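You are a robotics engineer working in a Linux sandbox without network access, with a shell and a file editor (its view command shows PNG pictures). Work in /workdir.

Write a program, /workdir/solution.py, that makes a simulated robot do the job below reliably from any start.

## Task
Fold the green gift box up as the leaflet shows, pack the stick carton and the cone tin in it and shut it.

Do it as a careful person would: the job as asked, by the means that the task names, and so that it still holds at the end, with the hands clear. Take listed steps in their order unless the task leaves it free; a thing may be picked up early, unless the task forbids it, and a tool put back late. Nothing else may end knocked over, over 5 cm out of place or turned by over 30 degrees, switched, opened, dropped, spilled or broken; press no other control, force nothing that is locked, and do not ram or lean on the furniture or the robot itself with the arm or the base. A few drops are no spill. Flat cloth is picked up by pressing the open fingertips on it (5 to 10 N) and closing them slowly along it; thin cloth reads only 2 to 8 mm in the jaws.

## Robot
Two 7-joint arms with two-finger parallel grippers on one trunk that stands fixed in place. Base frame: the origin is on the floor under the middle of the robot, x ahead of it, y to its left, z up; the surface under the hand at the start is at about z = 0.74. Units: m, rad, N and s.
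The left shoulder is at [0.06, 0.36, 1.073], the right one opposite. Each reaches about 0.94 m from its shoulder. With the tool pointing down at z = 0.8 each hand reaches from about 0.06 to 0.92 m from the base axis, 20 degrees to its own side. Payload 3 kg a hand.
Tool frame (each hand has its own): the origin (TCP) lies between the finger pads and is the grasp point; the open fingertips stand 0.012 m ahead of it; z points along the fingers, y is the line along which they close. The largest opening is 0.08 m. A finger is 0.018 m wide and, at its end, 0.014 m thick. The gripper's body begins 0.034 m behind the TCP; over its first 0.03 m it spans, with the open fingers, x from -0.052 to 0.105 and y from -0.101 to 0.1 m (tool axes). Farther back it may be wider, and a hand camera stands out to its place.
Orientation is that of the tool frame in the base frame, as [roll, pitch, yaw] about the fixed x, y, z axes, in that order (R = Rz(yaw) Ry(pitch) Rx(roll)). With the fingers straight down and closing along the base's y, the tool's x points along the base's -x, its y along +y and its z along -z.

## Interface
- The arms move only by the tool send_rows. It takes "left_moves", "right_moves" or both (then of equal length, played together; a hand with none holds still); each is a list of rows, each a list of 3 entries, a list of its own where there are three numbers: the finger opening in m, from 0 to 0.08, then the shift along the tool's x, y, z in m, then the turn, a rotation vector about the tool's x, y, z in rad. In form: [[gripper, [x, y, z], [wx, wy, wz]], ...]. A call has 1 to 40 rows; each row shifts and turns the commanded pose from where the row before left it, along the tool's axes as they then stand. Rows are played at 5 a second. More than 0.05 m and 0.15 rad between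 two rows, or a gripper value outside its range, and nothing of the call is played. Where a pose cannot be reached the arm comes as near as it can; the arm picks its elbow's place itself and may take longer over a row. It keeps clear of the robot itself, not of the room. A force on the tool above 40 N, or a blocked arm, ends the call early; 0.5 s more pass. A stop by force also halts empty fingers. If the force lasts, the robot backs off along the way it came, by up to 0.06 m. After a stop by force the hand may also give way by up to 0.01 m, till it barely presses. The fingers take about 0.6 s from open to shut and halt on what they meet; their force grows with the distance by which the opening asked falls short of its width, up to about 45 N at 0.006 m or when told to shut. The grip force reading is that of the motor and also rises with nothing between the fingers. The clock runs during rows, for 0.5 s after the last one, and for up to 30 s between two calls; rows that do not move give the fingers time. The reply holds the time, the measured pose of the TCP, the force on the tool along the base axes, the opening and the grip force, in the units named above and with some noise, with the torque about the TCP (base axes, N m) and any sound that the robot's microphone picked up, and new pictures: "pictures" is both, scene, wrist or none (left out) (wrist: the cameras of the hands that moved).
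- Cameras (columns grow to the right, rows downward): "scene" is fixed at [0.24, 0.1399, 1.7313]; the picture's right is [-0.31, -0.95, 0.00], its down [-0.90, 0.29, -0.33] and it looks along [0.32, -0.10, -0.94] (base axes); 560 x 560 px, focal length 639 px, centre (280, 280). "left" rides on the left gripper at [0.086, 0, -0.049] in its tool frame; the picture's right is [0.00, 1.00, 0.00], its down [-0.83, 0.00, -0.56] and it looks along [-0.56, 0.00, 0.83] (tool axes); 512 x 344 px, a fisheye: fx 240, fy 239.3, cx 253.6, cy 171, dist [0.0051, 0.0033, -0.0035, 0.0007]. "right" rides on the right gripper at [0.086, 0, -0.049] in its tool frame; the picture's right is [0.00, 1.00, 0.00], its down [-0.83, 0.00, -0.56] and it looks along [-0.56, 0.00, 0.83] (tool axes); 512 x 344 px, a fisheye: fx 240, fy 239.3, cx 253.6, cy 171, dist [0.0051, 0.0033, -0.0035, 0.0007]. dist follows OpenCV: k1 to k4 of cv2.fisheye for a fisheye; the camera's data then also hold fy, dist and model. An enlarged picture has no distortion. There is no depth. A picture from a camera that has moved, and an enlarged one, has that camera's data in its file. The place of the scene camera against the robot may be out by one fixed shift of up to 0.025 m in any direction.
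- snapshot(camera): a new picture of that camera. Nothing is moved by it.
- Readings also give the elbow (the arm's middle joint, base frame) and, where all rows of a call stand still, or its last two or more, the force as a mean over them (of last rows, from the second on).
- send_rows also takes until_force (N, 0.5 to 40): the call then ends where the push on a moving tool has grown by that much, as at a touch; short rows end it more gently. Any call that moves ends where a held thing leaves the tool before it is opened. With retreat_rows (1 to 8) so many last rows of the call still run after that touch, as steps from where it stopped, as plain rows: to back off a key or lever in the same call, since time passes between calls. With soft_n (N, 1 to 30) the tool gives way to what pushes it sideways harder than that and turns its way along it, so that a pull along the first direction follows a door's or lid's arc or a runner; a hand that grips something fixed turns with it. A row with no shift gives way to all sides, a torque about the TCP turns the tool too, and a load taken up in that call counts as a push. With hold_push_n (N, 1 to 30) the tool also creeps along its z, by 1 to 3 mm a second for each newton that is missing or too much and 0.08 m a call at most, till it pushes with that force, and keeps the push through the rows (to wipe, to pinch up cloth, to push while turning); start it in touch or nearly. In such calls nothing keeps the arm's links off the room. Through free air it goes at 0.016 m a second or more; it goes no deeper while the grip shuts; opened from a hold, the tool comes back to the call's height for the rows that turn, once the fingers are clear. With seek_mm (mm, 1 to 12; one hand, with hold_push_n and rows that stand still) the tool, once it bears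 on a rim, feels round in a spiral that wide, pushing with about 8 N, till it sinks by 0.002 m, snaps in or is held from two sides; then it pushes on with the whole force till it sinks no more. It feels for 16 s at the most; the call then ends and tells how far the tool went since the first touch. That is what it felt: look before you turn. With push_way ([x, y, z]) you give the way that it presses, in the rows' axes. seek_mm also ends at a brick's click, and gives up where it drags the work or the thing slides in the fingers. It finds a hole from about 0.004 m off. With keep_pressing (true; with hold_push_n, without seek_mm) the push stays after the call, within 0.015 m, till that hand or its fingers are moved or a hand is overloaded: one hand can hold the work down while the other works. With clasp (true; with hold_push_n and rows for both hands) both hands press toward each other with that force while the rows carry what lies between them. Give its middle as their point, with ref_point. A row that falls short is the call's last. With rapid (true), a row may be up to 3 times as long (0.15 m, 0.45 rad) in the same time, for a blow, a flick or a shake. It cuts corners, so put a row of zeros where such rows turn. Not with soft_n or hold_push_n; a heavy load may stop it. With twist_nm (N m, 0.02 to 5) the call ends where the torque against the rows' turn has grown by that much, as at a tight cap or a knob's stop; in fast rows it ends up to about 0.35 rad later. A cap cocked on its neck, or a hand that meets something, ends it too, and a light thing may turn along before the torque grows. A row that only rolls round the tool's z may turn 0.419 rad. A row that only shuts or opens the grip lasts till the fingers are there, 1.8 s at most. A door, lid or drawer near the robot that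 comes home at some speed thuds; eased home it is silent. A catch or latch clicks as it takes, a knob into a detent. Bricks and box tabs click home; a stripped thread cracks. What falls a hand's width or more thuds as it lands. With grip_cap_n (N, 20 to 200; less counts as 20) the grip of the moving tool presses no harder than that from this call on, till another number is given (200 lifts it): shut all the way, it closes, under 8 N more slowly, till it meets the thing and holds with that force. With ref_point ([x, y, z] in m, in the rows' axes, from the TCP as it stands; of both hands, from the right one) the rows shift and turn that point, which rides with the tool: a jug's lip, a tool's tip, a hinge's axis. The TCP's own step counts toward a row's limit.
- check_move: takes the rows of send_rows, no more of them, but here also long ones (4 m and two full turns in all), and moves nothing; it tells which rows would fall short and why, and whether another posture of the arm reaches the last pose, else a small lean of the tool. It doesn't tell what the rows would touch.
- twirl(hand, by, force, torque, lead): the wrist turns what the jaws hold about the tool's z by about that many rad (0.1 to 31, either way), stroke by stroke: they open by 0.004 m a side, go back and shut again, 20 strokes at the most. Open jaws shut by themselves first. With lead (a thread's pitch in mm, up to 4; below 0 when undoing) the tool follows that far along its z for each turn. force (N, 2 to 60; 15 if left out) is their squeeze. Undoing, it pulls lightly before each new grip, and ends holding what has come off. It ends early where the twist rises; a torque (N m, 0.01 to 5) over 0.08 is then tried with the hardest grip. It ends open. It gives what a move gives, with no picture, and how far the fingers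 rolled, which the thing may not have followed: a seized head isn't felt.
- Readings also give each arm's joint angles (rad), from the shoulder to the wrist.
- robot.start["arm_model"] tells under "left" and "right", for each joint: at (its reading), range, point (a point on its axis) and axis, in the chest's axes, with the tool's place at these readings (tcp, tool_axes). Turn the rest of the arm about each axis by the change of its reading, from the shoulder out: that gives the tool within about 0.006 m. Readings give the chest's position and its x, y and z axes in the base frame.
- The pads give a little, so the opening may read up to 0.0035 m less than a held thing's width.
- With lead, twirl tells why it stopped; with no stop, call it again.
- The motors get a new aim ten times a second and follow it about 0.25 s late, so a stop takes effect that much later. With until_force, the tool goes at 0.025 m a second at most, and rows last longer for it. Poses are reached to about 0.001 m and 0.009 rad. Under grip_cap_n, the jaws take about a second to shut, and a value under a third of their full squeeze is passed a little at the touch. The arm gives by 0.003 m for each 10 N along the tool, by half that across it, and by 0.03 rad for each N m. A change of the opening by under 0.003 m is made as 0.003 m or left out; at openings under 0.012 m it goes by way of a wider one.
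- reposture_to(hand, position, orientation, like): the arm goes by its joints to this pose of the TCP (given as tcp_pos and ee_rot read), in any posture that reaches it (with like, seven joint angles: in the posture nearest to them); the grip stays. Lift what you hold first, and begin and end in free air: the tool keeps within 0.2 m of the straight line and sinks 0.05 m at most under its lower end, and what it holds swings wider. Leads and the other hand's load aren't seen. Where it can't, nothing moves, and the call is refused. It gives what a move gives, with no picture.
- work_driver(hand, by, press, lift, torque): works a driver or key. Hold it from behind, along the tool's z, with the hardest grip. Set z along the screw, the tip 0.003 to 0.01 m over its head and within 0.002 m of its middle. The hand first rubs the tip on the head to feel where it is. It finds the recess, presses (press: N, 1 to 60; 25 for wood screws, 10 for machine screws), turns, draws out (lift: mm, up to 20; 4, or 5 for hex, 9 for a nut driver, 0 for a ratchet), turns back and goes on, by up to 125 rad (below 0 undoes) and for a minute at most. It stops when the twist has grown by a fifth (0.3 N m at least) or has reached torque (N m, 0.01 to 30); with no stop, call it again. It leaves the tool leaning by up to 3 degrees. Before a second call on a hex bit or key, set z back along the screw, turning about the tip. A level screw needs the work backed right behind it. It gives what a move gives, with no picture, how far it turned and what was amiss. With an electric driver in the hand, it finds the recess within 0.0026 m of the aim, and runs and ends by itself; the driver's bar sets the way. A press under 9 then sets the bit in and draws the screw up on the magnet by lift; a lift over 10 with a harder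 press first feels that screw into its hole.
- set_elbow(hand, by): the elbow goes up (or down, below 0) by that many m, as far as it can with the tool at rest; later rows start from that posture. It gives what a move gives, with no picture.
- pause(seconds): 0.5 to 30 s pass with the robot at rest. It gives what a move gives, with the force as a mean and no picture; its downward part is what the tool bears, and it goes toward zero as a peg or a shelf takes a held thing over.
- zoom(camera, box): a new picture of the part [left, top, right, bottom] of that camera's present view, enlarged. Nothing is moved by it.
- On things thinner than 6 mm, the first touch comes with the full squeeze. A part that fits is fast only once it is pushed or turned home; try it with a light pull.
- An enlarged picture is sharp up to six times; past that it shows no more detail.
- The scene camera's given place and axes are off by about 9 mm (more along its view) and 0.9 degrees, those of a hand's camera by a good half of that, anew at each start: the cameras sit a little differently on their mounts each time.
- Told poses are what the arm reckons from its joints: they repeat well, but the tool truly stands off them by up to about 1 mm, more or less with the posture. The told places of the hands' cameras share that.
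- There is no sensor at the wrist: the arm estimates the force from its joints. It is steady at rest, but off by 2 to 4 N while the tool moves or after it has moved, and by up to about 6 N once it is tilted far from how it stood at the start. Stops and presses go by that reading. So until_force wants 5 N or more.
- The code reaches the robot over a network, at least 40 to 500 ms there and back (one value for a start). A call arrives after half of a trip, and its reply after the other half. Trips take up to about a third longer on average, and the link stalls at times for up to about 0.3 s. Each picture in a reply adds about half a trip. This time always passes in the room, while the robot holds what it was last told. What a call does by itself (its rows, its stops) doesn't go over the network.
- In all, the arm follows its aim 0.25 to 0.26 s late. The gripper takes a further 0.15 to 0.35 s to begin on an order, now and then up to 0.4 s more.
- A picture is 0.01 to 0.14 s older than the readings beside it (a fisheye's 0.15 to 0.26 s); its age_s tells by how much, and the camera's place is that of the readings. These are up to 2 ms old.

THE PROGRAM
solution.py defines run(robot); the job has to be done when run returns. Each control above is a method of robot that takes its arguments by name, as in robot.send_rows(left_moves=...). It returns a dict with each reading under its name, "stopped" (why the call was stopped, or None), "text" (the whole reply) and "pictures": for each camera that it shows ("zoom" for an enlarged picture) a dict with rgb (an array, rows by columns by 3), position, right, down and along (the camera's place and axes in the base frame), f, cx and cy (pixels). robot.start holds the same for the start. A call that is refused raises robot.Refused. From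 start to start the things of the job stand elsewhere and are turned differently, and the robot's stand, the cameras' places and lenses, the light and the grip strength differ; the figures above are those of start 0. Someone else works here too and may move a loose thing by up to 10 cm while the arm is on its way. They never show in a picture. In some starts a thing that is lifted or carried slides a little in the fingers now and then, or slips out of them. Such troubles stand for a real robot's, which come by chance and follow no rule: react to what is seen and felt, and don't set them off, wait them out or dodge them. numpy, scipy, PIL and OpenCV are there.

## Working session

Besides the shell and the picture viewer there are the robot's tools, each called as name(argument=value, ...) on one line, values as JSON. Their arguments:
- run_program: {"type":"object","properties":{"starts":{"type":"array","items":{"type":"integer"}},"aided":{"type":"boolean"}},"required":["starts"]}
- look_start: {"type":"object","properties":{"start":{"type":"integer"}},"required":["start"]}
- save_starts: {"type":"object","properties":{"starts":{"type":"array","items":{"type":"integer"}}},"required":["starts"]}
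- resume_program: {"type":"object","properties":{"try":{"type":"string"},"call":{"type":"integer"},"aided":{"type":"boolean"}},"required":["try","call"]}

Start 0 reads:
time: 0.0
left_tcp_pos: [0.5833, 0.1801, 0.9718]
left_ee_rot: [-3.142, 0.0, 3.14]
left_force: [0.0, 0.0, 0.0]
left_ft_torque: [0.0, 0.0, 0.0]
left_width: 0.08
left_finger_force: 0.0
left_joint angles: [0.209, 0.138, 0.122, 2.168, -0.023, 0.838, 0.346]
left_elbow: [0.1801, 0.324, 1.3749]
right_tcp_pos: [0.4931, -0.1893, 0.996]
right_ee_rot: [-3.142, 0.0, 3.14]
right_force: [0.0, 0.0, 0.0]
right_ft_torque: [0.0, 0.0, 0.0]
right_width: 0.08
right_finger_force: 0.0
right_joint angles: [0.279, -0.145, 0.096, 2.445, 0.019, 0.841, 0.363]
right_elbow: [0.092, -0.343, 1.3979]
chest position: [-0.0, 0.0, 1.073]
chest axes: [[1.0, -0.0004, 0.0], [0.0004, 1.0, 0.0], [0.0, 0.0, 1.0]]
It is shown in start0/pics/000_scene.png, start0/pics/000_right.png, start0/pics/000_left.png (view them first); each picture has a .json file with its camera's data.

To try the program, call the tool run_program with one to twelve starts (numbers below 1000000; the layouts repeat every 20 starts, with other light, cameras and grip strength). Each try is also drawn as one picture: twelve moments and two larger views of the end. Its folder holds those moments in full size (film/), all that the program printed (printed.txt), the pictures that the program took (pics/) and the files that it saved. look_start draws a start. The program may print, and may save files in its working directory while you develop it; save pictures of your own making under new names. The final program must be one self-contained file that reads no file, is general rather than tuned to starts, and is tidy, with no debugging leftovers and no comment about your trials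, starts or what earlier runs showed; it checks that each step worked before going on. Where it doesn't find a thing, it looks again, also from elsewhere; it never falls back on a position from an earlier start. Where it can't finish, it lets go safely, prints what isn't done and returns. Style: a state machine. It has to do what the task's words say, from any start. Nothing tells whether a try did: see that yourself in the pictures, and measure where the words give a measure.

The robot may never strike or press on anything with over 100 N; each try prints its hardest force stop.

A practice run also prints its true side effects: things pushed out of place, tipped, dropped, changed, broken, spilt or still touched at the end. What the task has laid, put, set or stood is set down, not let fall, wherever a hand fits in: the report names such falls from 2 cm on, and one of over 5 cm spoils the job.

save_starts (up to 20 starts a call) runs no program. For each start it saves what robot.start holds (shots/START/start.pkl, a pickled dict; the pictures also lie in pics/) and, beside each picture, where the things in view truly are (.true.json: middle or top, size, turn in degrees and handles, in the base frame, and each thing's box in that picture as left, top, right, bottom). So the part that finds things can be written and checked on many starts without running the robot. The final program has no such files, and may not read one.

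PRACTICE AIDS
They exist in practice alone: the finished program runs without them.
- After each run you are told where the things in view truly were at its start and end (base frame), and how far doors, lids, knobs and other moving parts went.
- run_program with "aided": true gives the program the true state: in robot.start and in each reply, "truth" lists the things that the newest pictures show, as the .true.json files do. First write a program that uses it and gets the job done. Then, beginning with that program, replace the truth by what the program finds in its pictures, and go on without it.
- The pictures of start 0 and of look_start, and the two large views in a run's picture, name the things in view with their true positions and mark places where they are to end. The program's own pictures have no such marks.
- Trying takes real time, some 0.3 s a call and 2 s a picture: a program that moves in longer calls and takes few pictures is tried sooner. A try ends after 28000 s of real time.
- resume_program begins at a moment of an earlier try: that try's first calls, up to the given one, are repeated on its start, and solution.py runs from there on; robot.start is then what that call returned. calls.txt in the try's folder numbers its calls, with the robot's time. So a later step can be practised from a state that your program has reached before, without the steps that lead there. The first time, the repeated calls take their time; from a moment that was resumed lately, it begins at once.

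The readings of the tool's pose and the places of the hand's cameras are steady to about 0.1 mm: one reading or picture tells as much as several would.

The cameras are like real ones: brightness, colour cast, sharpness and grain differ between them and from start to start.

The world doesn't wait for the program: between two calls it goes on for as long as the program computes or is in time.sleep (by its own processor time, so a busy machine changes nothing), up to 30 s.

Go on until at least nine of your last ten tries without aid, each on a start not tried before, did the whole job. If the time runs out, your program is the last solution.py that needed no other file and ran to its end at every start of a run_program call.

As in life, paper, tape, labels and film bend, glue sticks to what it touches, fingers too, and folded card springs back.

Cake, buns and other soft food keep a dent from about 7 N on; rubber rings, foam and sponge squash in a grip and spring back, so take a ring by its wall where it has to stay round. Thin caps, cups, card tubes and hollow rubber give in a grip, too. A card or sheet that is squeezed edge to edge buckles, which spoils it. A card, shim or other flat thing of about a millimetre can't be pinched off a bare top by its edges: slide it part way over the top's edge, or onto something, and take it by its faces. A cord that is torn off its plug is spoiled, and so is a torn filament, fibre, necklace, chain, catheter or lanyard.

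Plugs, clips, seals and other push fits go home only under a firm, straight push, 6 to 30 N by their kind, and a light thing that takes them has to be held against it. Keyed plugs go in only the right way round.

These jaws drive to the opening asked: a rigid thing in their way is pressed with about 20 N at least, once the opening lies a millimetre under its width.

```bash
cd /workdir; ls -laR . | head -60; cat start0/pics/*.json; nproc; free -g; python3 -c "import sys, numpy, scipy, cv2; print(sys.version, numpy.__version__, scipy.__version__, cv2.__version__)"; pip list 2>/dev/null
```

```text
.:
total 16
drwxr-xr-x  4 agent agent 4096 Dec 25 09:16 .
drwxr-xr-x 22 root  root  4096 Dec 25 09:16 ..
drwxr-xr-x  2 agent agent 4096 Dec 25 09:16 pics
drwxr-xr-x  3 agent agent 4096 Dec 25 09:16 start0

./pics:
total 8
drwxr-xr-x 2 agent agent 4096 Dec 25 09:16 .
drwxr-xr-x 4 agent agent 4096 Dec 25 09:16 ..

./start0:
total 12
drwxr-xr-x 3 agent agent 4096 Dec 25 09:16 .
drwxr-xr-x 4 agent agent 4096 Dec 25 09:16 ..
drwxr-xr-x 2 agent agent 4096 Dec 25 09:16 pics

./start0/pics:
total 988
drwxr-xr-x 2 agent agent   4096 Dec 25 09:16 .
drwxr-xr-x 3 agent agent   4096 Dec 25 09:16 ..
-rw-r--r-- 1 agent agent    271 Jan  1  1970 000_left.json
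-rw-r--r-- 1 agent agent 232975 Jan  1  1970 000_left.png
-rw-r--r-- 1 agent agent    271 Jan  1  1970 000_right.json
-rw-r--r-- 1 agent agent 252538 Jan  1  1970 000_right.png
-rw-r--r-- 1 agent agent    197 Jan  1  1970 000_scene.json
-rw-r--r-- 1 agent agent 502922 Jan  1  1970 000_scene.png
{"position": [0.4969, 0.1806, 1.0215], "right": [0.0019, 1.0, 0.0008], "down": [0.8275, -0.002, 0.5614], "along": [0.5614, -0.0004, -0.8275], "f": 240.0, "cx": 253.6, "cy": 171.0, "fy": 239.3, "dist": [0.0051, 0.0033, -0.0035, 0.0007], "model": "fisheye", "age_s": 0.238}{"position": [0.407, -0.1899, 1.0446], "right": [0.0014, 1.0, 0.0011], "down": [0.8272, -0.0018, 0.5619], "along": [0.5619, 0.0001, -0.8272], "f": 240.0, "cx": 253.6, "cy": 171.0, "fy": 239.3, "dist": [0.0051, 0.0033, -0.0035, 0.0007], "model": "fisheye", "age_s": 0.181}{"position": [0.24, 0.1399, 1.7313], "right": [-0.3126, -0.9499, 0.0], "down": [-0.8957, 0.2948, -0.3329], "along": [0.3163, -0.1041, -0.9429], "f": 638.9, "cx": 280.0, "cy": 280.0, "age_s": 0.049}2
               total        used        free      shared  buff/cache   available
Mem:               3           0           3           0           0           3
Swap:              0           0           0
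3.13.15 (main, Aug  5 2026, 12:25:43) [GCC 15.3.0] 2.3.5 1.16.1 4.12.0
```

View /workdir/start0/pics/000_scene.png

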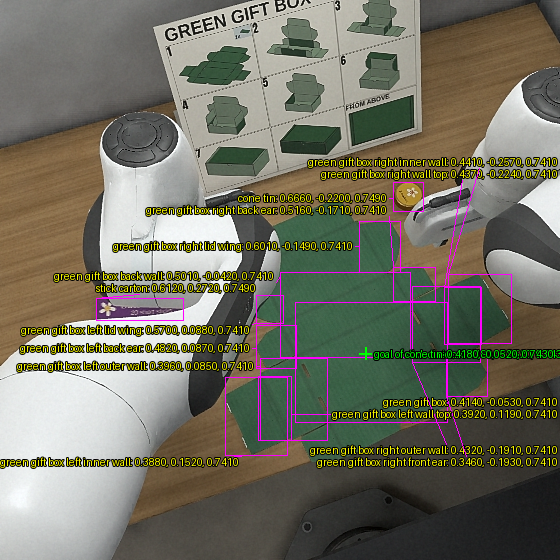

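View /workdir/start0/pics/000_left.png

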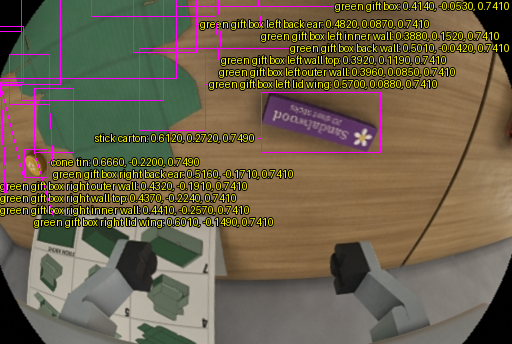

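View /workdir/start0/pics/000_right.png

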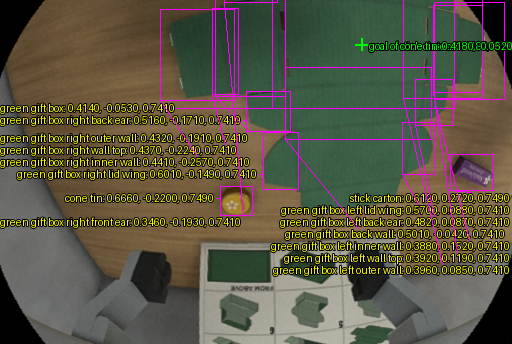

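save_starts(starts=[0,1,2,3,4,5,6,7,8,9,10,11,12,13,14,15,16,17,18,19])

```text
shots/0: start.pkl, pics/000_scene.true.json, pics/000_right.true.json, pics/000_left.true.json
shots/1: start.pkl, pics/000_scene.true.json, pics/000_right.true.json, pics/000_left.true.json
shots/2: start.pkl, pics/000_scene.true.json, pics/000_right.true.json, pics/000_left.true.json
shots/3: start.pkl, pics/000_scene.true.json, pics/000_right.true.json, pics/000_left.true.json
shots/4: start.pkl, pics/000_scene.true.json, pics/000_right.true.json, pics/000_left.true.json
shots/5: start.pkl, pics/000_scene.true.json, pics/000_right.true.json, pics/000_left.true.json
shots/6: start.pkl, pics/000_scene.true.json, pics/000_right.true.json, pics/000_left.true.json
shots/7: start.pkl, pics/000_scene.true.json, pics/000_right.true.json, pics/000_left.true.json
shots/8: start.pkl, pics/000_scene.true.json, pics/000_right.true.json, pics/000_left.true.json
shots/9: start.pkl, pics/000_scene.true.json, pics/000_right.true.json, pics/000_left.true.json
shots/10: start.pkl, pics/000_scene.true.json, pics/000_right.true.json, pics/000_left.true.json
shots/11: start.pkl, pics/000_scene.true.json, pics/000_right.true.json, pics/000_left.true.json
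shots/12: start.pkl, pics/000_scene.true.json, pics/000_right.true.json, pics/000_left.true.json
shots/13: start.pkl, pics/000_scene.true.json, pics/000_right.true.json, pics/000_left.true.json
shots/14: start.pkl, pics/000_scene.true.json, pics/000_right.true.json, pics/000_left.true.json
shots/15: start.pkl, pics/000_scene.true.json, pics/000_right.true.json, pics/000_left.true.json
shots/16: start.pkl, pics/000_scene.true.json, pics/000_right.true.json, pics/000_left.true.json
shots/17: start.pkl, pics/000_scene.true.json, pics/000_right.true.json, pics/000_left.true.json
shots/18: start.pkl, pics/000_scene.true.json, pics/000_right.true.json, pics/000_left.true.json
shots/19: start.pkl, pics/000_scene.true.json, pics/000_right.true.json, pics/000_left.true.json
```

```bash
cd /workdir; ls -la shots/0 shots/0/pics; cat shots/0/pics/000_scene.true.json; echo; python3 -c "
import pickle,pprint
d=pickle.load(open('shots/0/start.pkl','rb'))
for k,v in d.items():
    if k=='pictures':
        for c,p in v.items(): print(c,{a:(b.shape if a=='rgb' else b) for a,b in p.items()})
    else: print(k, v)
"
```

```text
shots/0:
total 1968
drwxr-xr-x  3 agent agent    4096 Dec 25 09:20 .
drwxr-xr-x 22 agent agent    4096 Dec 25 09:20 ..
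drwxr-xr-x  2 agent agent    4096 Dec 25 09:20 pics
-rw-r--r--  1 agent agent 2002376 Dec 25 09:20 start.pkl

shots/0/pics:
total 944
drwxr-xr-x 2 agent agent   4096 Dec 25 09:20 .
drwxr-xr-x 3 agent agent   4096 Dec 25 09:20 ..
-rw-r--r-- 1 agent agent    271 Jan  1  1970 000_left.json
-rw-r--r-- 1 agent agent 208491 Jan  1  1970 000_left.png
-rw-r--r-- 1 agent agent   3513 Jan  1  1970 000_left.true.json
-rw-r--r-- 1 agent agent    271 Jan  1  1970 000_right.json
-rw-r--r-- 1 agent agent 229776 Jan  1  1970 000_right.png
-rw-r--r-- 1 agent agent   3547 Jan  1  1970 000_right.true.json
-rw-r--r-- 1 agent agent    197 Jan  1  1970 000_scene.json
-rw-r--r-- 1 agent agent 487560 Jan  1  1970 000_scene.png
-rw-r--r-- 1 agent agent   3566 Jan  1  1970 000_scene.true.json
{"time_s": 0.0, "things": [{"name": "green gift box", "centre": [0.414, -0.053, 0.741], "size": [0.216, 0.113, 0.003], "yaw": -83.0, "tilt": 0, "foot_top_z": [0.74, 0.743], "box": [295, 302, 447, 422]}, {"name": "stick carton", "centre": [0.612, 0.272, 0.749], "size": [0.15, 0.036, 0.018], "yaw": -105.0, "tilt": 0, "foot_top_z": [0.74, 0.758], "box": [96, 298, 183, 320]}, {"name": "green gift box inside", "top": [0.418, -0.052, 0.743], "size": [0.172, 0.086], "yaw": -83.0}, {"name": "cone tin", "centre": [0.666, -0.22, 0.749], "size": [0.05, 0.05, 0.018], "yaw": -170.0, "tilt": 0, "foot_top_z": [0.74, 0.758], "box": [393, 182, 423, 211]}, {"name": "green gift box left lid wing", "centre": [0.57, 0.088, 0.741], "handles": [[0.579, 0.111, 0.741]], "moves": "turns", "axis": [0.99, 0.13, 0.0], "pivot": [0.571, 0.065, 0.741], "now": 0.0, "shut_open": [90.0, 0.0], "box": [256, 295, 283, 323]}, {"name": "green gift box right back ear", "centre": [0.516, -0.171, 0.741], "handles": [[0.515, -0.19, 0.741]], "moves": "turns",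 "axis": [-0.99, -0.13, 0.0], "pivot": [0.515, -0.145, 0.741], "now": 0.0, "shut_open": [90.0, 0.0], "box": [393, 267, 435, 301]}, {"name": "green gift box right outer wall", "centre": [0.432, -0.191, 0.741], "moves": "turns", "axis": [-0.99, -0.13, 0.0], "pivot": [0.428, -0.16, 0.741], "now": 0.0, "shut_open": [90.0, 0.0], "box": [412, 286, 480, 362]}, {"name": "green gift box right wall top", "centre": [0.437, -0.224, 0.741], "moves": "turns", "axis": [-0.99, -0.13, 0.0], "pivot": [0.436, -0.221, 0.741], "now": 0.0, "shut_open": [90.0, 0.0], "box": [444, 287, 481, 344]}, {"name": "green gift box left back ear", "centre": [0.482, 0.087, 0.741], "handles": [[0.476, 0.106, 0.741]], "moves": "turns", "axis": [0.99, 0.13, 0.0], "pivot": [0.488, 0.063, 0.741], "now": 0.0, "shut_open": [90.0, 0.0], "box": [256, 325, 296, 368]}, {"name": "green gift box right inner wall", "centre": [0.441, -0.257, 0.741], "handles": [[0.444, -0.279, 0.741]], "moves": "turns", "axis": [-0.99, -0.13, 0.0], "pivot": [0.437, -0.227, 0.741], "now": 0.0, "shut_open": [90.0, 0.0], "box": [448, 274, 511, 343]}, {"name": "green gift box right lid wing", "centre": [0.601, -0.149, 0.741], "handles": [[0.616, -0.169, 0.741]], "moves": "turns", "axis": [-0.99, -0.13, 0.0], "pivot": [0.596, -0.127, 0.741], "now": 0.0, "shut_open": [90.0, 0.0], "box": [359, 221, 400, 272]}, {"name": "green gift box right front ear", "centre": [0.346, -0.193, 0.741], "handles": [[0.353, -0.212, 0.741]], "moves": "turns", "axis": [-0.99, -0.13, 0.0], "pivot": [0.341, -0.168, 0.741], "now": -0.0, "shut_open": [90.0, 0.0], "box": [446, 352, 487, 396]}, {"name": "green gift box back wall", "centre": [0.501, -0.042, 0.741], "moves": "turns", "axis": [0.13, -0.99, 0.0], "pivot": [0.47, -0.046, 0.741], "now": -0.0, "shut_open": [90.0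, 0.0], "box": [280, 272, 410, 357]}, {"name": "green gift box left inner wall", "centre": [0.388, 0.152, 0.741], "handles": [[0.385, 0.174, 0.741]], "moves": "turns", "axis": [0.99, 0.13, 0.0], "pivot": [0.391, 0.122, 0.741], "now": 0.0, "shut_open": [90.0, 0.0], "box": [225, 377, 287, 455]}, {"name": "green gift box left wall top", "centre": [0.392, 0.119, 0.741], "moves": "turns", "axis": [0.99, 0.13, 0.0], "pivot": [0.392, 0.115, 0.741], "now": 0.0, "shut_open": [90.0, 0.0], "box": [258, 376, 291, 440]}, {"name": "green gift box left outer wall", "centre": [0.396, 0.085, 0.741], "moves": "turns", "axis": [0.99, 0.13, 0.0], "pivot": [0.4, 0.055, 0.741], "now": -0.0, "shut_open": [90.0, 0.0], "box": [260, 358, 327, 440]}]}
stopped None
text time: 0.0
left_tcp_pos: [0.5833, 0.1801, 0.9718]
left_ee_rot: [-3.142, 0.0, 3.14]
left_force: [0.0, 0.0, 0.0]
left_ft_torque: [0.0, 0.0, 0.0]
left_width: 0.08
left_finger_force: 0.0
left_joint angles: [0.209, 0.138, 0.122, 2.168, -0.023, 0.838, 0.346]
left_elbow: [0.1801, 0.324, 1.3749]
right_tcp_pos: [0.4931, -0.1893, 0.996]
right_ee_rot: [-3.142, 0.0, 3.14]
right_force: [0.0, 0.0, 0.0]
right_ft_torque: [0.0, 0.0, 0.0]
right_width: 0.08
right_finger_force: 0.0
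right_joint angles: [0.279, -0.145, 0.096, 2.445, 0.019, 0.841, 0.363]
right_elbow: [0.092, -0.343, 1.3979]
chest position: [-0.0, 0.0, 1.073]
chest axes: [[1.0, -0.0004, 0.0], [0.0004, 1.0, 0.0], [0.0, 0.0, 1.0]]
time 0.0
left_tcp_pos [0.5833, 0.1801, 0.9718]
left_ee_rot [-3.142, 0.0, 3.14]
left_force [0.0, 0.0, 0.0]
left_ft_torque [0.0, 0.0, 0.0]
left_width 0.08
left_finger_force 0.0
left_joint angles [0.209, 0.138, 0.122, 2.168, -0.023, 0.838, 0.346]
left_elbow [0.1801, 0.324, 1.3749]
right_tcp_pos [0.4931, -0.1893, 0.996]
right_ee_rot [-3.142, 0.0, 3.14]
right_force [0.0, 0.0, 0.0]
right_ft_torque [0.0, 0.0, 0.0]
right_width 0.08
right_finger_force 0.0
right_joint angles [0.279, -0.145, 0.096, 2.445, 0.019, 0.841, 0.363]
right_elbow [0.092, -0.343, 1.3979]
chest position [-0.0, 0.0, 1.073]
chest axes [[1.0, -0.0004, 0.0], [0.0004, 1.0, 0.0], [0.0, 0.0, 1.0]]
scene {'position': array([0.24  , 0.1399, 1.7313]), 'right': array([-0.3126, -0.9499,  0.    ]), 'down': array([-0.8957,  0.2948, -0.3329]), 'along': array([ 0.3163, -0.1041, -0.9429]), 'f': 638.9, 'cx': 280.0, 'cy': 280.0, 'age_s': 0.049, 'rgb': (560, 560, 3)}
right {'position': array([ 0.407 , -0.1899,  1.0446]), 'right': array([0.0014, 1.    , 0.0011]), 'down': array([ 0.8272, -0.0018,  0.5619]), 'along': array([ 5.619e-01,  1.000e-04, -8.272e-01]), 'f': 240.0, 'cx': 253.6, 'cy': 171.0, 'fy': 239.3, 'dist': array([ 0.0051,  0.0033, -0.0035,  0.0007]), 'model': 'fisheye', 'age_s': 0.181, 'rgb': (344, 512, 3)}
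left {'position': array([0.4969, 0.1806, 1.0215]), 'right': array([1.9e-03, 1.0e+00, 8.0e-04]), 'down': array([ 0.8275, -0.002 ,  0.5614]), 'along': array([ 5.614e-01, -4.000e-04, -8.275e-01]), 'f': 240.0, 'cx': 253.6, 'cy': 171.0, 'fy': 239.3, 'dist': array([ 0.0051,  0.0033, -0.0035,  0.0007]), 'model': 'fisheye', 'age_s': 0.238, 'rgb': (344, 512, 3)}
arm_model {'left': {'at': [0.21031, 0.1384, 0.12235, 2.167, -0.02251, 0.83776, 0.34505], 'range': [[-2.86234, 2.86234], [-1.72788, 1.72788], [-2.86234, 2.86234], [0.10472, 3.03687], [-2.86234, 2.86234], [-0.57596, 3.12414], [-3.64774, 2.07694]], 'point': [[0.06, 0.36, 0.0], [0.06, 0.36, 0.0], [0.1026, 0.3509, 0.313], [0.1798, 0.3241, 0.3017], [0.5007, 0.2103, 0.1059], [0.5007, 0.2103, 0.1059], [0.5834, 0.1804, -0.0012]], 'axis': [[0.0, 0.0, -1.0], [0.2087, 0.978, 0.0], [-0.1349, 0.0288, -0.9904], [0.3253, 0.9455, -0.0168], [-0.6987, 0.2523, 0.6695], [0.3395, 0.9406, -0.0001], [0.0005, -0.0001, 1.0]], 'slides': [False, False, False, False, False, False, False], 'tcp': [0.5834, 0.1804, -0.1012], 'tool_axes': [[-1.0, 0.0014, 0.0005], [0.0014, 1.0, 0.0001], [-0.0005, 0.0001, -1.0]]}, 'right': {'at': [0.2789, -0.14504, 0.09634, 2.44503, 0.01902, 0.84055, 0.3625], 'range': [[-2.86234, 2.86234], [-1.72788, 1.72788], [-2.86234, 2.86234], [0.10472, 3.03687], [-2.86234, 2.86234], [-0.57596, 3.12414], [-3.64774, 2.07694]], 'point': [[0.06, -0.36, 0.0], [0.06, -0.36, 0.0], [0.0161, -0.3726, 0.3127], [0.092, -0.3426, 0.3246], [0.4106, -0.2204, 0.13], [0.4106, -0.2204, 0.13], [0.4929, -0.1892, 0.023]], 'axis': [[0.0, 0.0, 1.0], [-0.2752, 0.9614, 0.0], [-0.139, -0.0398, 0.9895], [-0.3655, 0.9307, -0.0139], [0.6971, 0.2638, -0.6667], [-0.3537, 0.9354, 0.0003], [0.0003, 0.0004, -1.0]], 'slides': [False, False, False, False, False, False,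 False], 'tcp': [0.4929, -0.1892, -0.077], 'tool_axes': [[-1.0, 0.001, -0.0003], [0.001, 1.0, 0.0004], [0.0003, 0.0004, -1.0]]}}
```

```bash
cd /workdir; mkdir -p tmp; python3 -c "
from PIL import Image
import pickle
for g in range(0,20,6):
    W=Image.new('RGB',(560*3,560*2))
    for i in range(g,min(g+6,20)):
        d=pickle.load(open(f'shots/{i}/start.pkl','rb'))
        W.paste(Image.fromarray(d['pictures']['scene']['rgb']),(560*((i-g)%3),560*((i-g)//3)))
    W.save(f'tmp/scenes{g}.png')
"
```

```text
(no output)
```

View /workdir/tmp/scenes0.png

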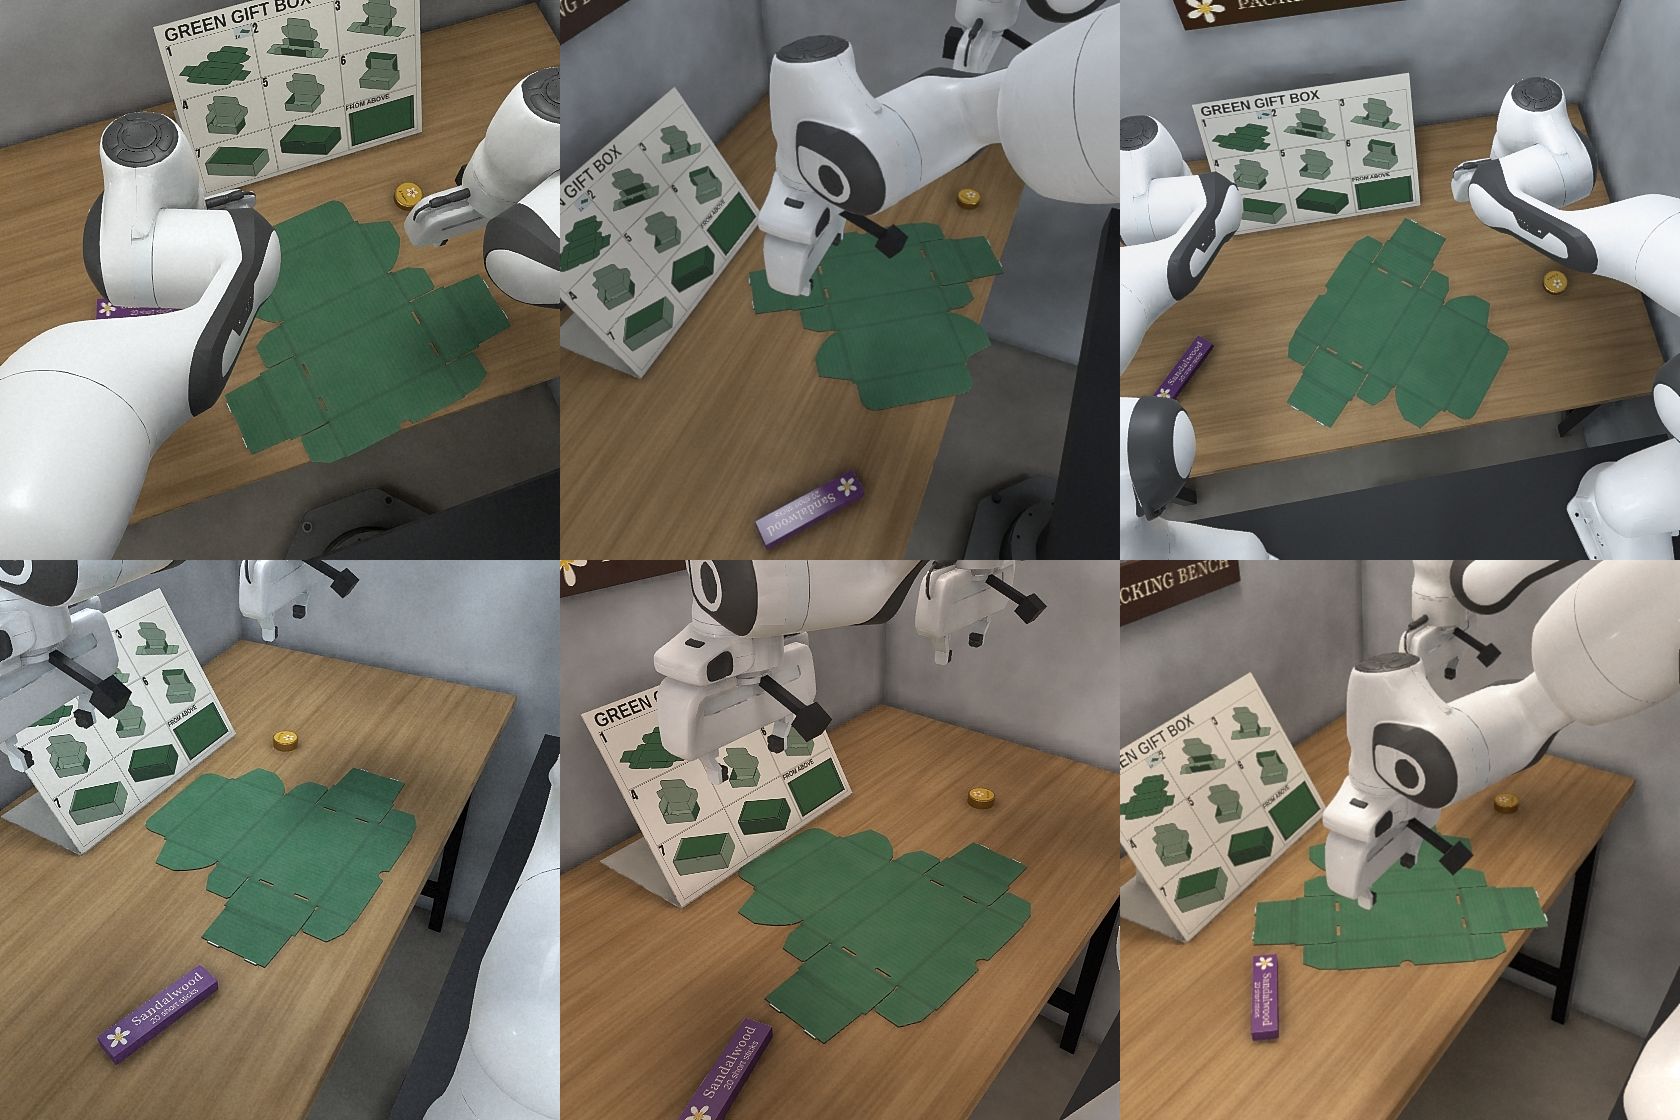

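View /workdir/tmp/scenes6.png

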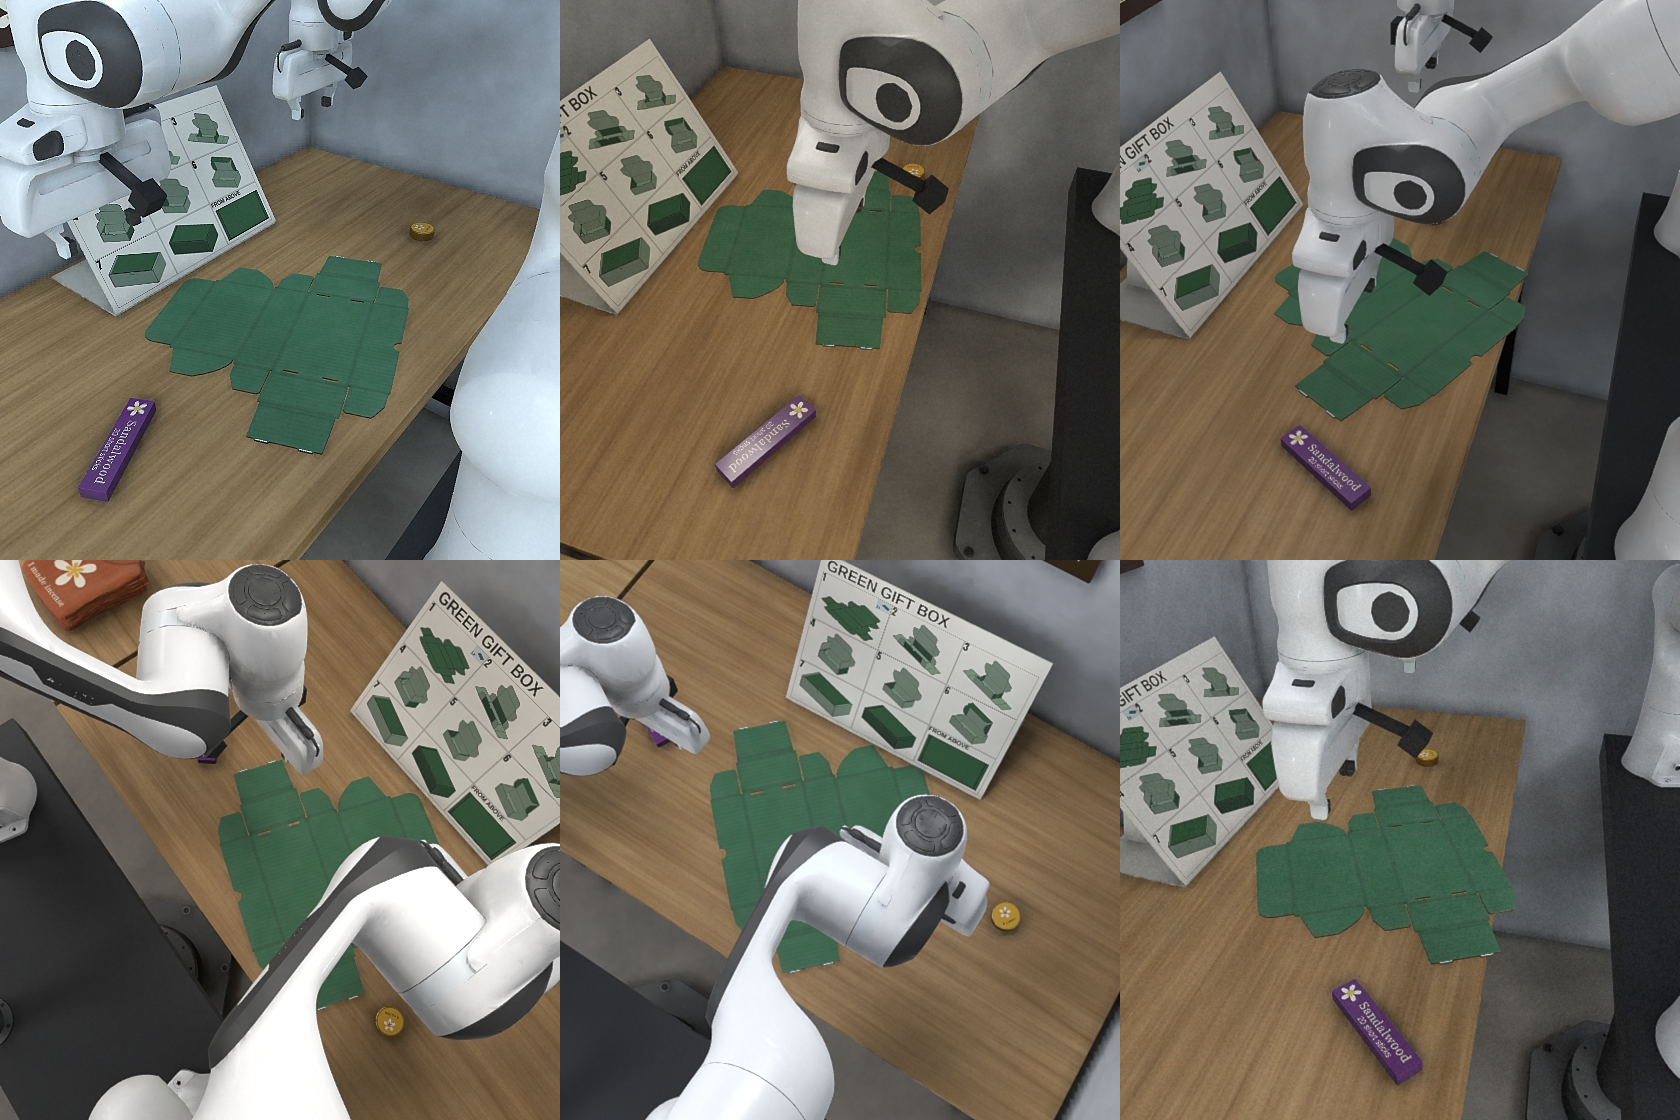

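```bash
cd /workdir; python3 -c "
import json,pickle
for i in range(20):
    T={}
    for c in ['scene','left','right']:
        for t in json.load(open(f'shots/{i}/pics/000_{c}.true.json'))['things']: T[t['name']]=t
    d=pickle.load(open(f'shots/{i}/start.pkl','rb'))
    s=f'{i:2d} '
    for n in ['green gift box','green gift box inside','stick carton','cone tin']:
        t=T.get(n)
        if t: s+=f\"{t.get('centre',t.get('top'))} {t['size']} {t['yaw']} | \"
        else: s+='none |'
    print(s)
    print('    ',[n for n in T if not n.startswith('green') and n not in('stick carton','cone tin')], d['left_tcp_pos'], d['right_tcp_pos'], d['pictures']['scene']['position'], d['chest position'])
"
```

```text
 0 [0.414, -0.053, 0.741] [0.216, 0.113, 0.003] -83.0 | [0.418, -0.052, 0.743] [0.172, 0.086] -83.0 | [0.612, 0.272, 0.749] [0.15, 0.036, 0.018] -105.0 | [0.666, -0.22, 0.749] [0.05, 0.05, 0.018] -170.0 | 
     [] [0.5833, 0.1801, 0.9718] [0.4931, -0.1893, 0.996] [0.24   0.1399 1.7313] [-0.0, 0.0, 1.073]
 1 [0.554, -0.129, 0.741] [0.216, 0.113, 0.003] 35.0 | [0.552, -0.126, 0.743] [0.172, 0.086] 35.0 | [0.483, 0.324, 0.749] [0.15, 0.036, 0.018] 51.0 | [0.446, -0.395, 0.749] [0.05, 0.05, 0.018] 155.0 | 
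     [] [0.5531, 0.1165, 1.0156] [0.4622, -0.2819, 1.0665] [0.3271 0.6025 1.5577] [-0.0, -0.0001, 1.0731]
 2 [0.5, 0.033, 0.741] [0.216, 0.113, 0.003] 140.0 | [0.497, 0.03, 0.743] [0.172, 0.086] 140.0 | [0.448, 0.418, 0.749] [0.15, 0.036, 0.018] -41.0 | [0.503, -0.359, 0.749] [0.05, 0.05, 0.018] 111.0 | 
     ['leaflet'] [0.6226, 0.3189, 1.0135] [0.5712, -0.233, 1.0355] [0.0141 0.0556 2.0608] [-0.0001, -0.0001, 1.0733]
 3 [0.414, 0.024, 0.741] [0.216, 0.113, 0.003] -93.0 | [0.418, 0.023, 0.743] [0.172, 0.086] -93.0 | [0.451, 0.382, 0.749] [0.15, 0.036, 0.018] -108.0 | [0.603, -0.231, 0.749] [0.05, 0.05, 0.018] 101.0 | 
     ['leaflet'] [0.5929, 0.3045, 1.0523] [0.5395, -0.1162, 1.0378] [0.1094 0.6843 1.3916] [-0.0, -0.0, 1.0729]
 4 [0.448, -0.044, 0.741] [0.216, 0.113, 0.003] -95.0 | [0.452, -0.044, 0.743] [0.172, 0.086] -95.0 | [0.468, 0.299, 0.749] [0.15, 0.036, 0.018] -74.0 | [0.533, -0.411, 0.749] [0.05, 0.05, 0.018] -62.0 | 
     [] [0.5804, 0.1217, 1.0321] [0.5235, -0.2471, 1.0744] [0.086  0.5939 1.3511] [0.0001, -0.0, 1.073]
 5 [0.585, 0.051, 0.741] [0.216, 0.113, 0.003] -142.0 | [0.588, 0.047, 0.743] [0.172, 0.086] -142.0 | [0.651, 0.311, 0.749] [0.15, 0.036, 0.018] 130.0 | [0.581, -0.338, 0.749] [0.05, 0.05, 0.018] -66.0 | 
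     [] [0.4878, 0.2321, 0.983] [0.6668, -0.1957, 1.0417] [0.0703 0.8844 1.5795] [0.0002, -0.0, 1.0729]
 6 [0.43, 0.113, 0.741] [0.216, 0.113, 0.003] -69.0 | [0.434, 0.114, 0.743] [0.172, 0.086] -69.0 | [0.503, 0.465, 0.749] [0.15, 0.036, 0.018] 117.0 | [0.462, -0.271, 0.749] [0.05, 0.05, 0.018] -82.0 | 
     ['leaflet'] [0.5539, 0.3966, 1.0149] [0.6751, -0.1798, 0.9902] [0.0208 0.7519 1.3478] [-0.0, -0.0001, 1.0729]
 7 [0.546, -0.105, 0.741] [0.216, 0.113, 0.003] -77.0 | [0.55, -0.105, 0.743] [0.172, 0.086] -77.0 | [0.551, 0.315, 0.749] [0.15, 0.036, 0.018] 63.0 | [0.494, -0.349, 0.749] [0.05, 0.05, 0.018] 19.0 | 
     [] [0.4888, 0.1761, 1.0355] [0.4862, -0.2564, 1.01] [0.3445 0.6646 1.4586] [-0.0002, -0.0001, 1.0729]
 8 [0.482, 0.05, 0.741] [0.216, 0.113, 0.003] -115.0 | [0.485, 0.049, 0.743] [0.172, 0.086] -115.0 | [0.523, 0.372, 0.749] [0.15, 0.036, 0.018] 153.0 | [0.552, -0.26, 0.749] [0.05, 0.05, 0.018] 114.0 | 
     [] [0.4891, 0.3268, 1.0133] [0.5605, -0.1889, 1.0782] [0.2215 0.9664 1.61  ] [-0.0001, 0.0001, 1.0731]
 9 [0.423, -0.116, 0.741] [0.216, 0.113, 0.003] -109.0 | [0.427, -0.118, 0.743] [0.172, 0.086] -109.0 | [0.471, 0.23, 0.749] [0.15, 0.036, 0.018] 50.0 | [0.399, -0.418, 0.749] [0.05, 0.05, 0.018] 125.0 | 
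     [] [0.4832, 0.0407, 1.0263] [0.4906, -0.3289, 1.0695] [ 0.271  -0.2729  1.7476] [0.0, 0.0, 1.0729]
10 [0.526, -0.097, 0.741] [0.216, 0.113, 0.003] -135.0 | [0.529, -0.1, 0.743] [0.172, 0.086] -135.0 | [0.601, 0.264, 0.749] [0.15, 0.036, 0.018] -117.0 | [0.615, -0.505, 0.749] [0.05, 0.05, 0.018] -34.0 | 
     [] [0.5122, 0.1099, 1.0053] [0.4741, -0.3517, 1.0689] [ 0.2227 -0.4122  2.0803] [-0.0001, 0.0, 1.0729]
11 [0.476, 0.071, 0.741] [0.216, 0.113, 0.003] -64.0 | [0.48, 0.073, 0.743] [0.172, 0.086] -64.0 | [0.465, 0.429, 0.749] [0.15, 0.036, 0.018] 138.0 | [0.542, -0.269, 0.749] [0.05, 0.05, 0.018] -58.0 | 
     [] [0.5341, 0.3166, 1.0207] [0.5456, -0.1624, 1.008] [0.3263 0.85   1.3374] [0.0002, 0.0001, 1.073]
12 [0.53, 0.049, 0.741] [0.216, 0.113, 0.003] -117.0 | [0.534, 0.047, 0.743] [0.172, 0.086] -117.0 | [0.635, 0.422, 0.749] [0.15, 0.036, 0.018] 115.0 | [0.503, -0.269, 0.749] [0.05, 0.05, 0.018] 147.0 | 
     [] [0.471, 0.2377, 1.0367] [0.6048, -0.1535, 0.9906] [0.2308 0.766  1.4164] [0.0001, 0.0, 1.0728]
13 [0.492, -0.102, 0.741] [0.216, 0.113, 0.003] 146.0 | [0.49, -0.106, 0.743] [0.172, 0.086] 146.0 | [0.449, 0.282, 0.749] [0.15, 0.036, 0.018] -154.0 | [0.638, -0.348, 0.749] [0.05, 0.05, 0.018] -173.0 | 
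     [] [0.6502, 0.1081, 1.0528] [0.4407, -0.2951, 1.0536] [0.2307 0.0316 1.7563] [0.0, 0.0, 1.073]
14 [0.441, -0.044, 0.741] [0.216, 0.113, 0.003] -78.0 | [0.445, -0.043, 0.743] [0.172, 0.086] -78.0 | [0.5, 0.287, 0.749] [0.15, 0.036, 0.018] 75.0 | [0.465, -0.462, 0.749] [0.05, 0.05, 0.018] -121.0 | 
     [] [0.5967, 0.1861, 0.9924] [0.535, -0.3349, 0.9929] [ 0.2949 -0.3236  1.7638] [0.0001, 0.0001, 1.073]
15 [0.448, 0.072, 0.741] [0.216, 0.113, 0.003] -85.0 | [0.452, 0.072, 0.743] [0.172, 0.086] -85.0 | [0.54, 0.356, 0.749] [0.15, 0.036, 0.018] -57.0 | [0.543, -0.303, 0.749] [0.05, 0.05, 0.018] 52.0 | 
     [] [0.5441, 0.3547, 0.9998] [0.5406, -0.1608, 1.0343] [0.2396 0.7382 1.8442] [-0.0002, -0.0001, 1.0731]
16 [0.51, -0.069, 0.741] [0.216, 0.113, 0.003] 120.0 | [0.506, -0.071, 0.743] [0.172, 0.086] 120.0 | [0.38, 0.267, 0.749] [0.15, 0.036, 0.018] 148.0 | [0.474, -0.43, 0.749] [0.05, 0.05, 0.018] 76.0 | 
     ['leaflet'] [0.5561, 0.1408, 1.0335] [0.5816, -0.324, 0.9778] [0.1164 0.0453 1.715 ] [0.0001, -0.0001, 1.0731]
17 [0.418, 0.087, 0.741] [0.216, 0.113, 0.003] -81.0 | [0.422, 0.087, 0.743] [0.172, 0.086] -81.0 | [0.469, 0.408, 0.749] [0.15, 0.036, 0.018] 10.0 | [0.505, -0.207, 0.749] [0.05, 0.05, 0.018] -129.0 | 
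     [] [0.5523, 0.3638, 1.0206] [0.5617, -0.1571, 1.0181] [0.2903 0.0638 1.7038] [-0.0, 0.0, 1.073]
18 [0.416, -0.195, 0.741] [0.216, 0.113, 0.003] -105.0 | [0.42, -0.196, 0.743] [0.172, 0.086] -105.0 | [0.537, 0.167, 0.749] [0.15, 0.036, 0.018] 62.0 | [0.482, -0.538, 0.749] [0.05, 0.05, 0.018] -1.0 | 
     [] [0.5176, 0.0437, 0.999] [0.486, -0.4999, 0.9831] [ 0.2596 -0.2378  1.77  ] [-0.0, -0.0, 1.0731]
19 [0.4, -0.112, 0.741] [0.216, 0.113, 0.003] -92.0 | [0.404, -0.112, 0.743] [0.172, 0.086] -92.0 | [0.492, 0.246, 0.749] [0.15, 0.036, 0.018] 118.0 | [0.5, -0.445, 0.749] [0.05, 0.05, 0.018] -162.0 | 
     [] [0.574, 0.1314, 1.0418] [0.5345, -0.4376, 0.9959] [ 0.2821 -0.1306  1.7577] [-0.0001, -0.0, 1.0731]
```

```bash
cd /workdir; cat > solution.py <<'EOF'
import numpy as np
def run(robot):
    for k,v in robot.start.items():
        if k=='truth':
            print(v)
    # zooms of leaflet
    x0,y0,x1,y1=65,65,305,240
    robot.zoom(camera='scene', box=[x0,y0,x1,y1])
    for (a,b) in [(75,100),(135,90),(200,85),(85,145),(145,135),(205,125),(90,180),(150,170),(210,160)]:
        r=robot.zoom(camera='scene', box=[a,b,a+90,b+65])
    r=robot.zoom(camera='scene', box=[160,210,400,450])
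    print(r['text'])
EOF
```

```text
(no output)
```

run_program(starts=[2], aided=true)

```text
start 2: the program ran to its end; ended at 4 s after 11 calls; force stops 0; side effects: none; picture: runs/002_start2/film.png
truly, at the start (base frame, m): green gift box middle [0.5, 0.033, 0.741], turned 140.0 degrees; stick carton middle [0.448, 0.418, 0.749], turned -41.0 degrees; green gift box inside top [0.497, 0.03, 0.743], turned 140.0 degrees; cone tin middle [0.503, -0.359, 0.749], turned 111.0 degrees; green gift box left lid wing middle [0.48, -0.176, 0.741], turned to 0.0 degrees (shut 90.0, open 0.0); green gift box left back ear middle [0.544, -0.116, 0.741], turned to 0.0 degrees (shut 90.0, open 0.0); green gift box left inner wall middle [0.658, -0.099, 0.741], turned to 0.0 degrees (shut 90.0, open 0.0); green gift box left wall top middle [0.632, -0.078, 0.741], turned to 0.0 degrees (shut 90.0, open 0.0); green gift box left outer wall middle [0.606, -0.056, 0.741], turned to -0.0 degrees (shut 90.0, open 0.0); green gift box right front ear middle [0.455, 0.183, 0.741], turned to -0.0 degrees (shut 90.0, open 0.0); green gift box front wall middle [0.556, 0.1, 0.741], turned to 0.0 degrees (shut 90.0, open 0.0); leaflet middle [0.832, 0.093, 0.873], turned -90.0 degrees; green gift box lid middle [0.389, -0.099, 0.741], turned to -0.0 degrees (shut 90.0, open 0.0); green gift box back wall middle [0.444, -0.033, 0.741], turned to -0.0 degrees (shut 90.0, open 0.0); green gift box tuck flap middle [0.337, -0.161, 0.741], turned to -0.0 degrees (shut 90.0, open 0.0); green gift box left front ear middle [0.655, 0.016, 0.741], turned to -0.0 degrees (shut 90.0, open 0.0)
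truly, at the end (base frame, m): green gift box middle [0.5, 0.033, 0.741], turned 140.0 degrees; stick carton middle [0.448, 0.418, 0.749], turned -41.0 degrees; green gift box inside top [0.497, 0.03, 0.743], turned 140.0 degrees; cone tin middle [0.503, -0.359, 0.749], turned 111.0 degrees; green gift box left lid wing middle [0.48, -0.176, 0.741], turned to 0.0 degrees (shut 90.0, open 0.0); green gift box left back ear middle [0.544, -0.116, 0.741], turned to 0.0 degrees (shut 90.0, open 0.0); green gift box left inner wall middle [0.658, -0.099, 0.741], turned to 0.0 degrees (shut 90.0, open 0.0); green gift box left wall top middle [0.632, -0.078, 0.741], turned to 0.0 degrees (shut 90.0, open 0.0); green gift box left outer wall middle [0.606, -0.056, 0.741], turned to -0.0 degrees (shut 90.0, open 0.0); green gift box right front ear middle [0.455, 0.183, 0.741], turned to -0.0 degrees (shut 90.0, open 0.0); green gift box front wall middle [0.556, 0.1, 0.741], turned to 0.0 degrees (shut 90.0, open 0.0); leaflet middle [0.832, 0.093, 0.873], turned -90.0 degrees; green gift box lid middle [0.389, -0.099, 0.741], turned to -0.0 degrees (shut 90.0, open 0.0); green gift box back wall middle [0.444, -0.033, 0.741], turned to -0.0 degrees (shut 90.0, open 0.0); green gift box tuck flap middle [0.337, -0.161, 0.741], turned to -0.0 degrees (shut 90.0, open 0.0); green gift box left front ear middle [0.655, 0.016, 0.741], turned to -0.0 degrees (shut 90.0, open 0.0)
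truly, parts that move: green gift box left lid wing turns from 90 (shut) to 0 (open) degrees: 0 at the start, 0 to 0 on the way, 0 at the end; green gift box left back ear turns from 90 (shut) to 0 (open) degrees: 0 at the start, 0 to 0 on the way, 0 at the end; green gift box left inner wall turns from 90 (shut) to 0 (open) degrees: 0 at the start, 0 to 0 on the way, 0 at the end; green gift box left wall top turns from 90 (shut) to 0 (open) degrees: 0 at the start, 0 to 0 on the way, 0 at the end; green gift box left outer wall turns from 90 (shut) to 0 (open) degrees: -0 at the start, -0 to -0 on the way, -0 at the end; green gift box right front ear turns from 90 (shut) to 0 (open) degrees: -0 at the start, -0 to -0 on the way, -0 at the end; green gift box front wall turns from 90 (shut) to 0 (open) degrees: 0 at the start, 0 to 0 on the way, 0 at the end; green gift box lid turns from 90 (shut) to 0 (open) degrees: -0 at the start, -0 to -0 on the way, -0 at the end
'green gift box left lid wing', 'centre': [0.48, -0.176, 0.741], 'handles': [[0.489, -0.199, 0.741]], 'moves': 'turns', 'axis': [-0.64, -0.77, 0.0], 'pivot': [0.465, -0.16, 0.741], 'now': 0.0, 'shut_open': [90.0, 0.0]}, {'name': 'green gift box left back ear', 'centre': [0.544, -0.116, 0.741], 'handles': [[0.562, -0.125, 0.741]], 'moves': 'turns', 'axis': [-0.64, -0.77, 0.0], 'pivot': [0.524, -0.101, 0.741], 'now': 0.0, 'shut_open': [90.0, 0.0]}, {'name': 'green gift box left inner wall', 'centre': [0.658, -0.099, 0.741], 'handles': [[0.675, -0.113, 0.741]], 'moves': 'turns', 'axis': [-0.64, -0.77, 0.0], 'pivot': [0.635, -0.08, 0.741], 'now': 0.0, 'shut_open': [90.0, 0.0]}, {'name': 'green gift box left wall top', 'centre': [0.632, -0.078, 0.741], 'moves': 'turns', 'axis': [-0.64, -0.77, 0.0], 'pivot':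 [0.63, -0.075, 0.741], 'now': 0.0, 'shut_open': [90.0, 0.0]}, {'name': 'green gift box left outer wall', 'centre': [0.606, -0.056, 0.741], 'moves': 'turns', 'axis': [-0.64, -0.77, 0.0], 'pivot': [0.583, -0.036, 0.741], 'now': -0.0, 'shut_open': [90.0, 0.0]}, {'name': 'green gift box right front ear', 'centre': [0.455, 0.183, 0.741], 'handles': [[0.438, 0.192, 0.741]], 'moves': 'turns', 'axis': [0.64, 0.77, 0.0], 'pivot': [0.476, 0.168, 0.741], 'now': -0.0, 'shut_open': [90.0, 0.0]}, {'name': 'green gift box front wall', 'centre': [0.556, 0.1, 0.741], 'moves': 'turns', 'axis': [0.77, -0.64, 0.0], 'pivot': [0.536, 0.077, 0.741], 'now': 0.0, 'shut_open': [90.0, 0.0]}, {'name': 'leaflet', 'centre': [0.832, 0.093, 0.873], 'size': [0.42, 0.193, 0.265], 'yaw': -90.0, 'tilt': 0, 'foot_top_z': [0.74, 1.005]}, {'name': 'green gift box lid', 'centre': [0.389, -0.099, 0.741], 'moves': 'turns', 'axis': [-0.77, 0.64, 0.0], 'pivot': [0.424, -0.057, 0.741], 'now': -0.0, 'shut_open': [90.0, 0.0]}, {'name': 'green gift box back wall', 'centre': [0.444, -0.033, 0.741], 'moves': 'turns', 'axis': [-0.77, 0.64, 0.0], 'pivot': [0.464, -0.01, 0.741], 'now': -0.0, 'shut_open': [90.0, 0.0]}, {'name': 'green gift box tuck flap', 'centre': [0.337, -0.161, 0.741], 'handles': [[0.324, -0.176, 0.741]], 'moves': 'turns', 'axis': [-0.77, 0.64, 0.0], 'pivot': [0.354, -0.141, 0.741], 'now': -0.0, 'shut_open': [90.0, 0.0]}, {'name': 'green gift box left front ear', 'centre': [0.655, 0.016, 0.741], 'handles': [[0.667, 0.0, 0.741]], 'moves': 'turns', 'axis': [-0.64, -0.77, 0.0], 'pivot': [0.637, 0.033, 0.741], 'now': -0.0, 'shut_open': [90.0, 0.0]}]
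2.33 times; it has an f, cx and cy of its own
```

```bash
cd /workdir; ls -R runs/002_start2 | head -60; python3 -c "
from PIL import Image
import glob
fs=sorted(glob.glob('runs/002_start2/pics/*zoom*.png'))
print([ (f,Image.open(f).size) for f in fs])
W=Image.new('RGB',(560*3,405*3))
for i,f in enumerate(fs[1:10]):
    W.paste(Image.open(f),(560*(i%3),405*(i//3)))
W.save('tmp/leaf.png')
"
```

```text
runs/002_start2:
calls.txt
film
film.png
pics
printed.txt
solution.py

runs/002_start2/film:
00_0s.png
01_0s.png
02_0s.png
03_0s.png
04_0s.png
05_0s.png
06_4s.png
07_4s.png
08_4s.png
09_4s.png
10_4s.png
11_4s.png

runs/002_start2/pics:
000_left.json
000_left.png
000_right.json
000_right.png
000_scene.json
000_scene.png
001_zoom.json
001_zoom.png
002_zoom.json
002_zoom.png
003_zoom.json
003_zoom.png
004_zoom.json
004_zoom.png
005_zoom.json
005_zoom.png
006_zoom.json
006_zoom.png
007_zoom.json
007_zoom.png
008_zoom.json
008_zoom.png
009_zoom.json
009_zoom.png
010_zoom.json
010_zoom.png
011_zoom.json
011_zoom.png
[('runs/002_start2/pics/001_zoom.png', (560, 560)), ('runs/002_start2/pics/002_zoom.png', (560, 560)), ('runs/002_start2/pics/003_zoom.png', (560, 560)), ('runs/002_start2/pics/004_zoom.png', (560, 560)), ('runs/002_start2/pics/005_zoom.png', (560, 560)), ('runs/002_start2/pics/006_zoom.png', (560, 560)), ('runs/002_start2/pics/007_zoom.png', (560, 560)), ('runs/002_start2/pics/008_zoom.png', (560, 560)), ('runs/002_start2/pics/009_zoom.png', (560, 560)), ('runs/002_start2/pics/010_zoom.png', (560, 560)), ('runs/002_start2/pics/011_zoom.png', (560, 560))]
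```

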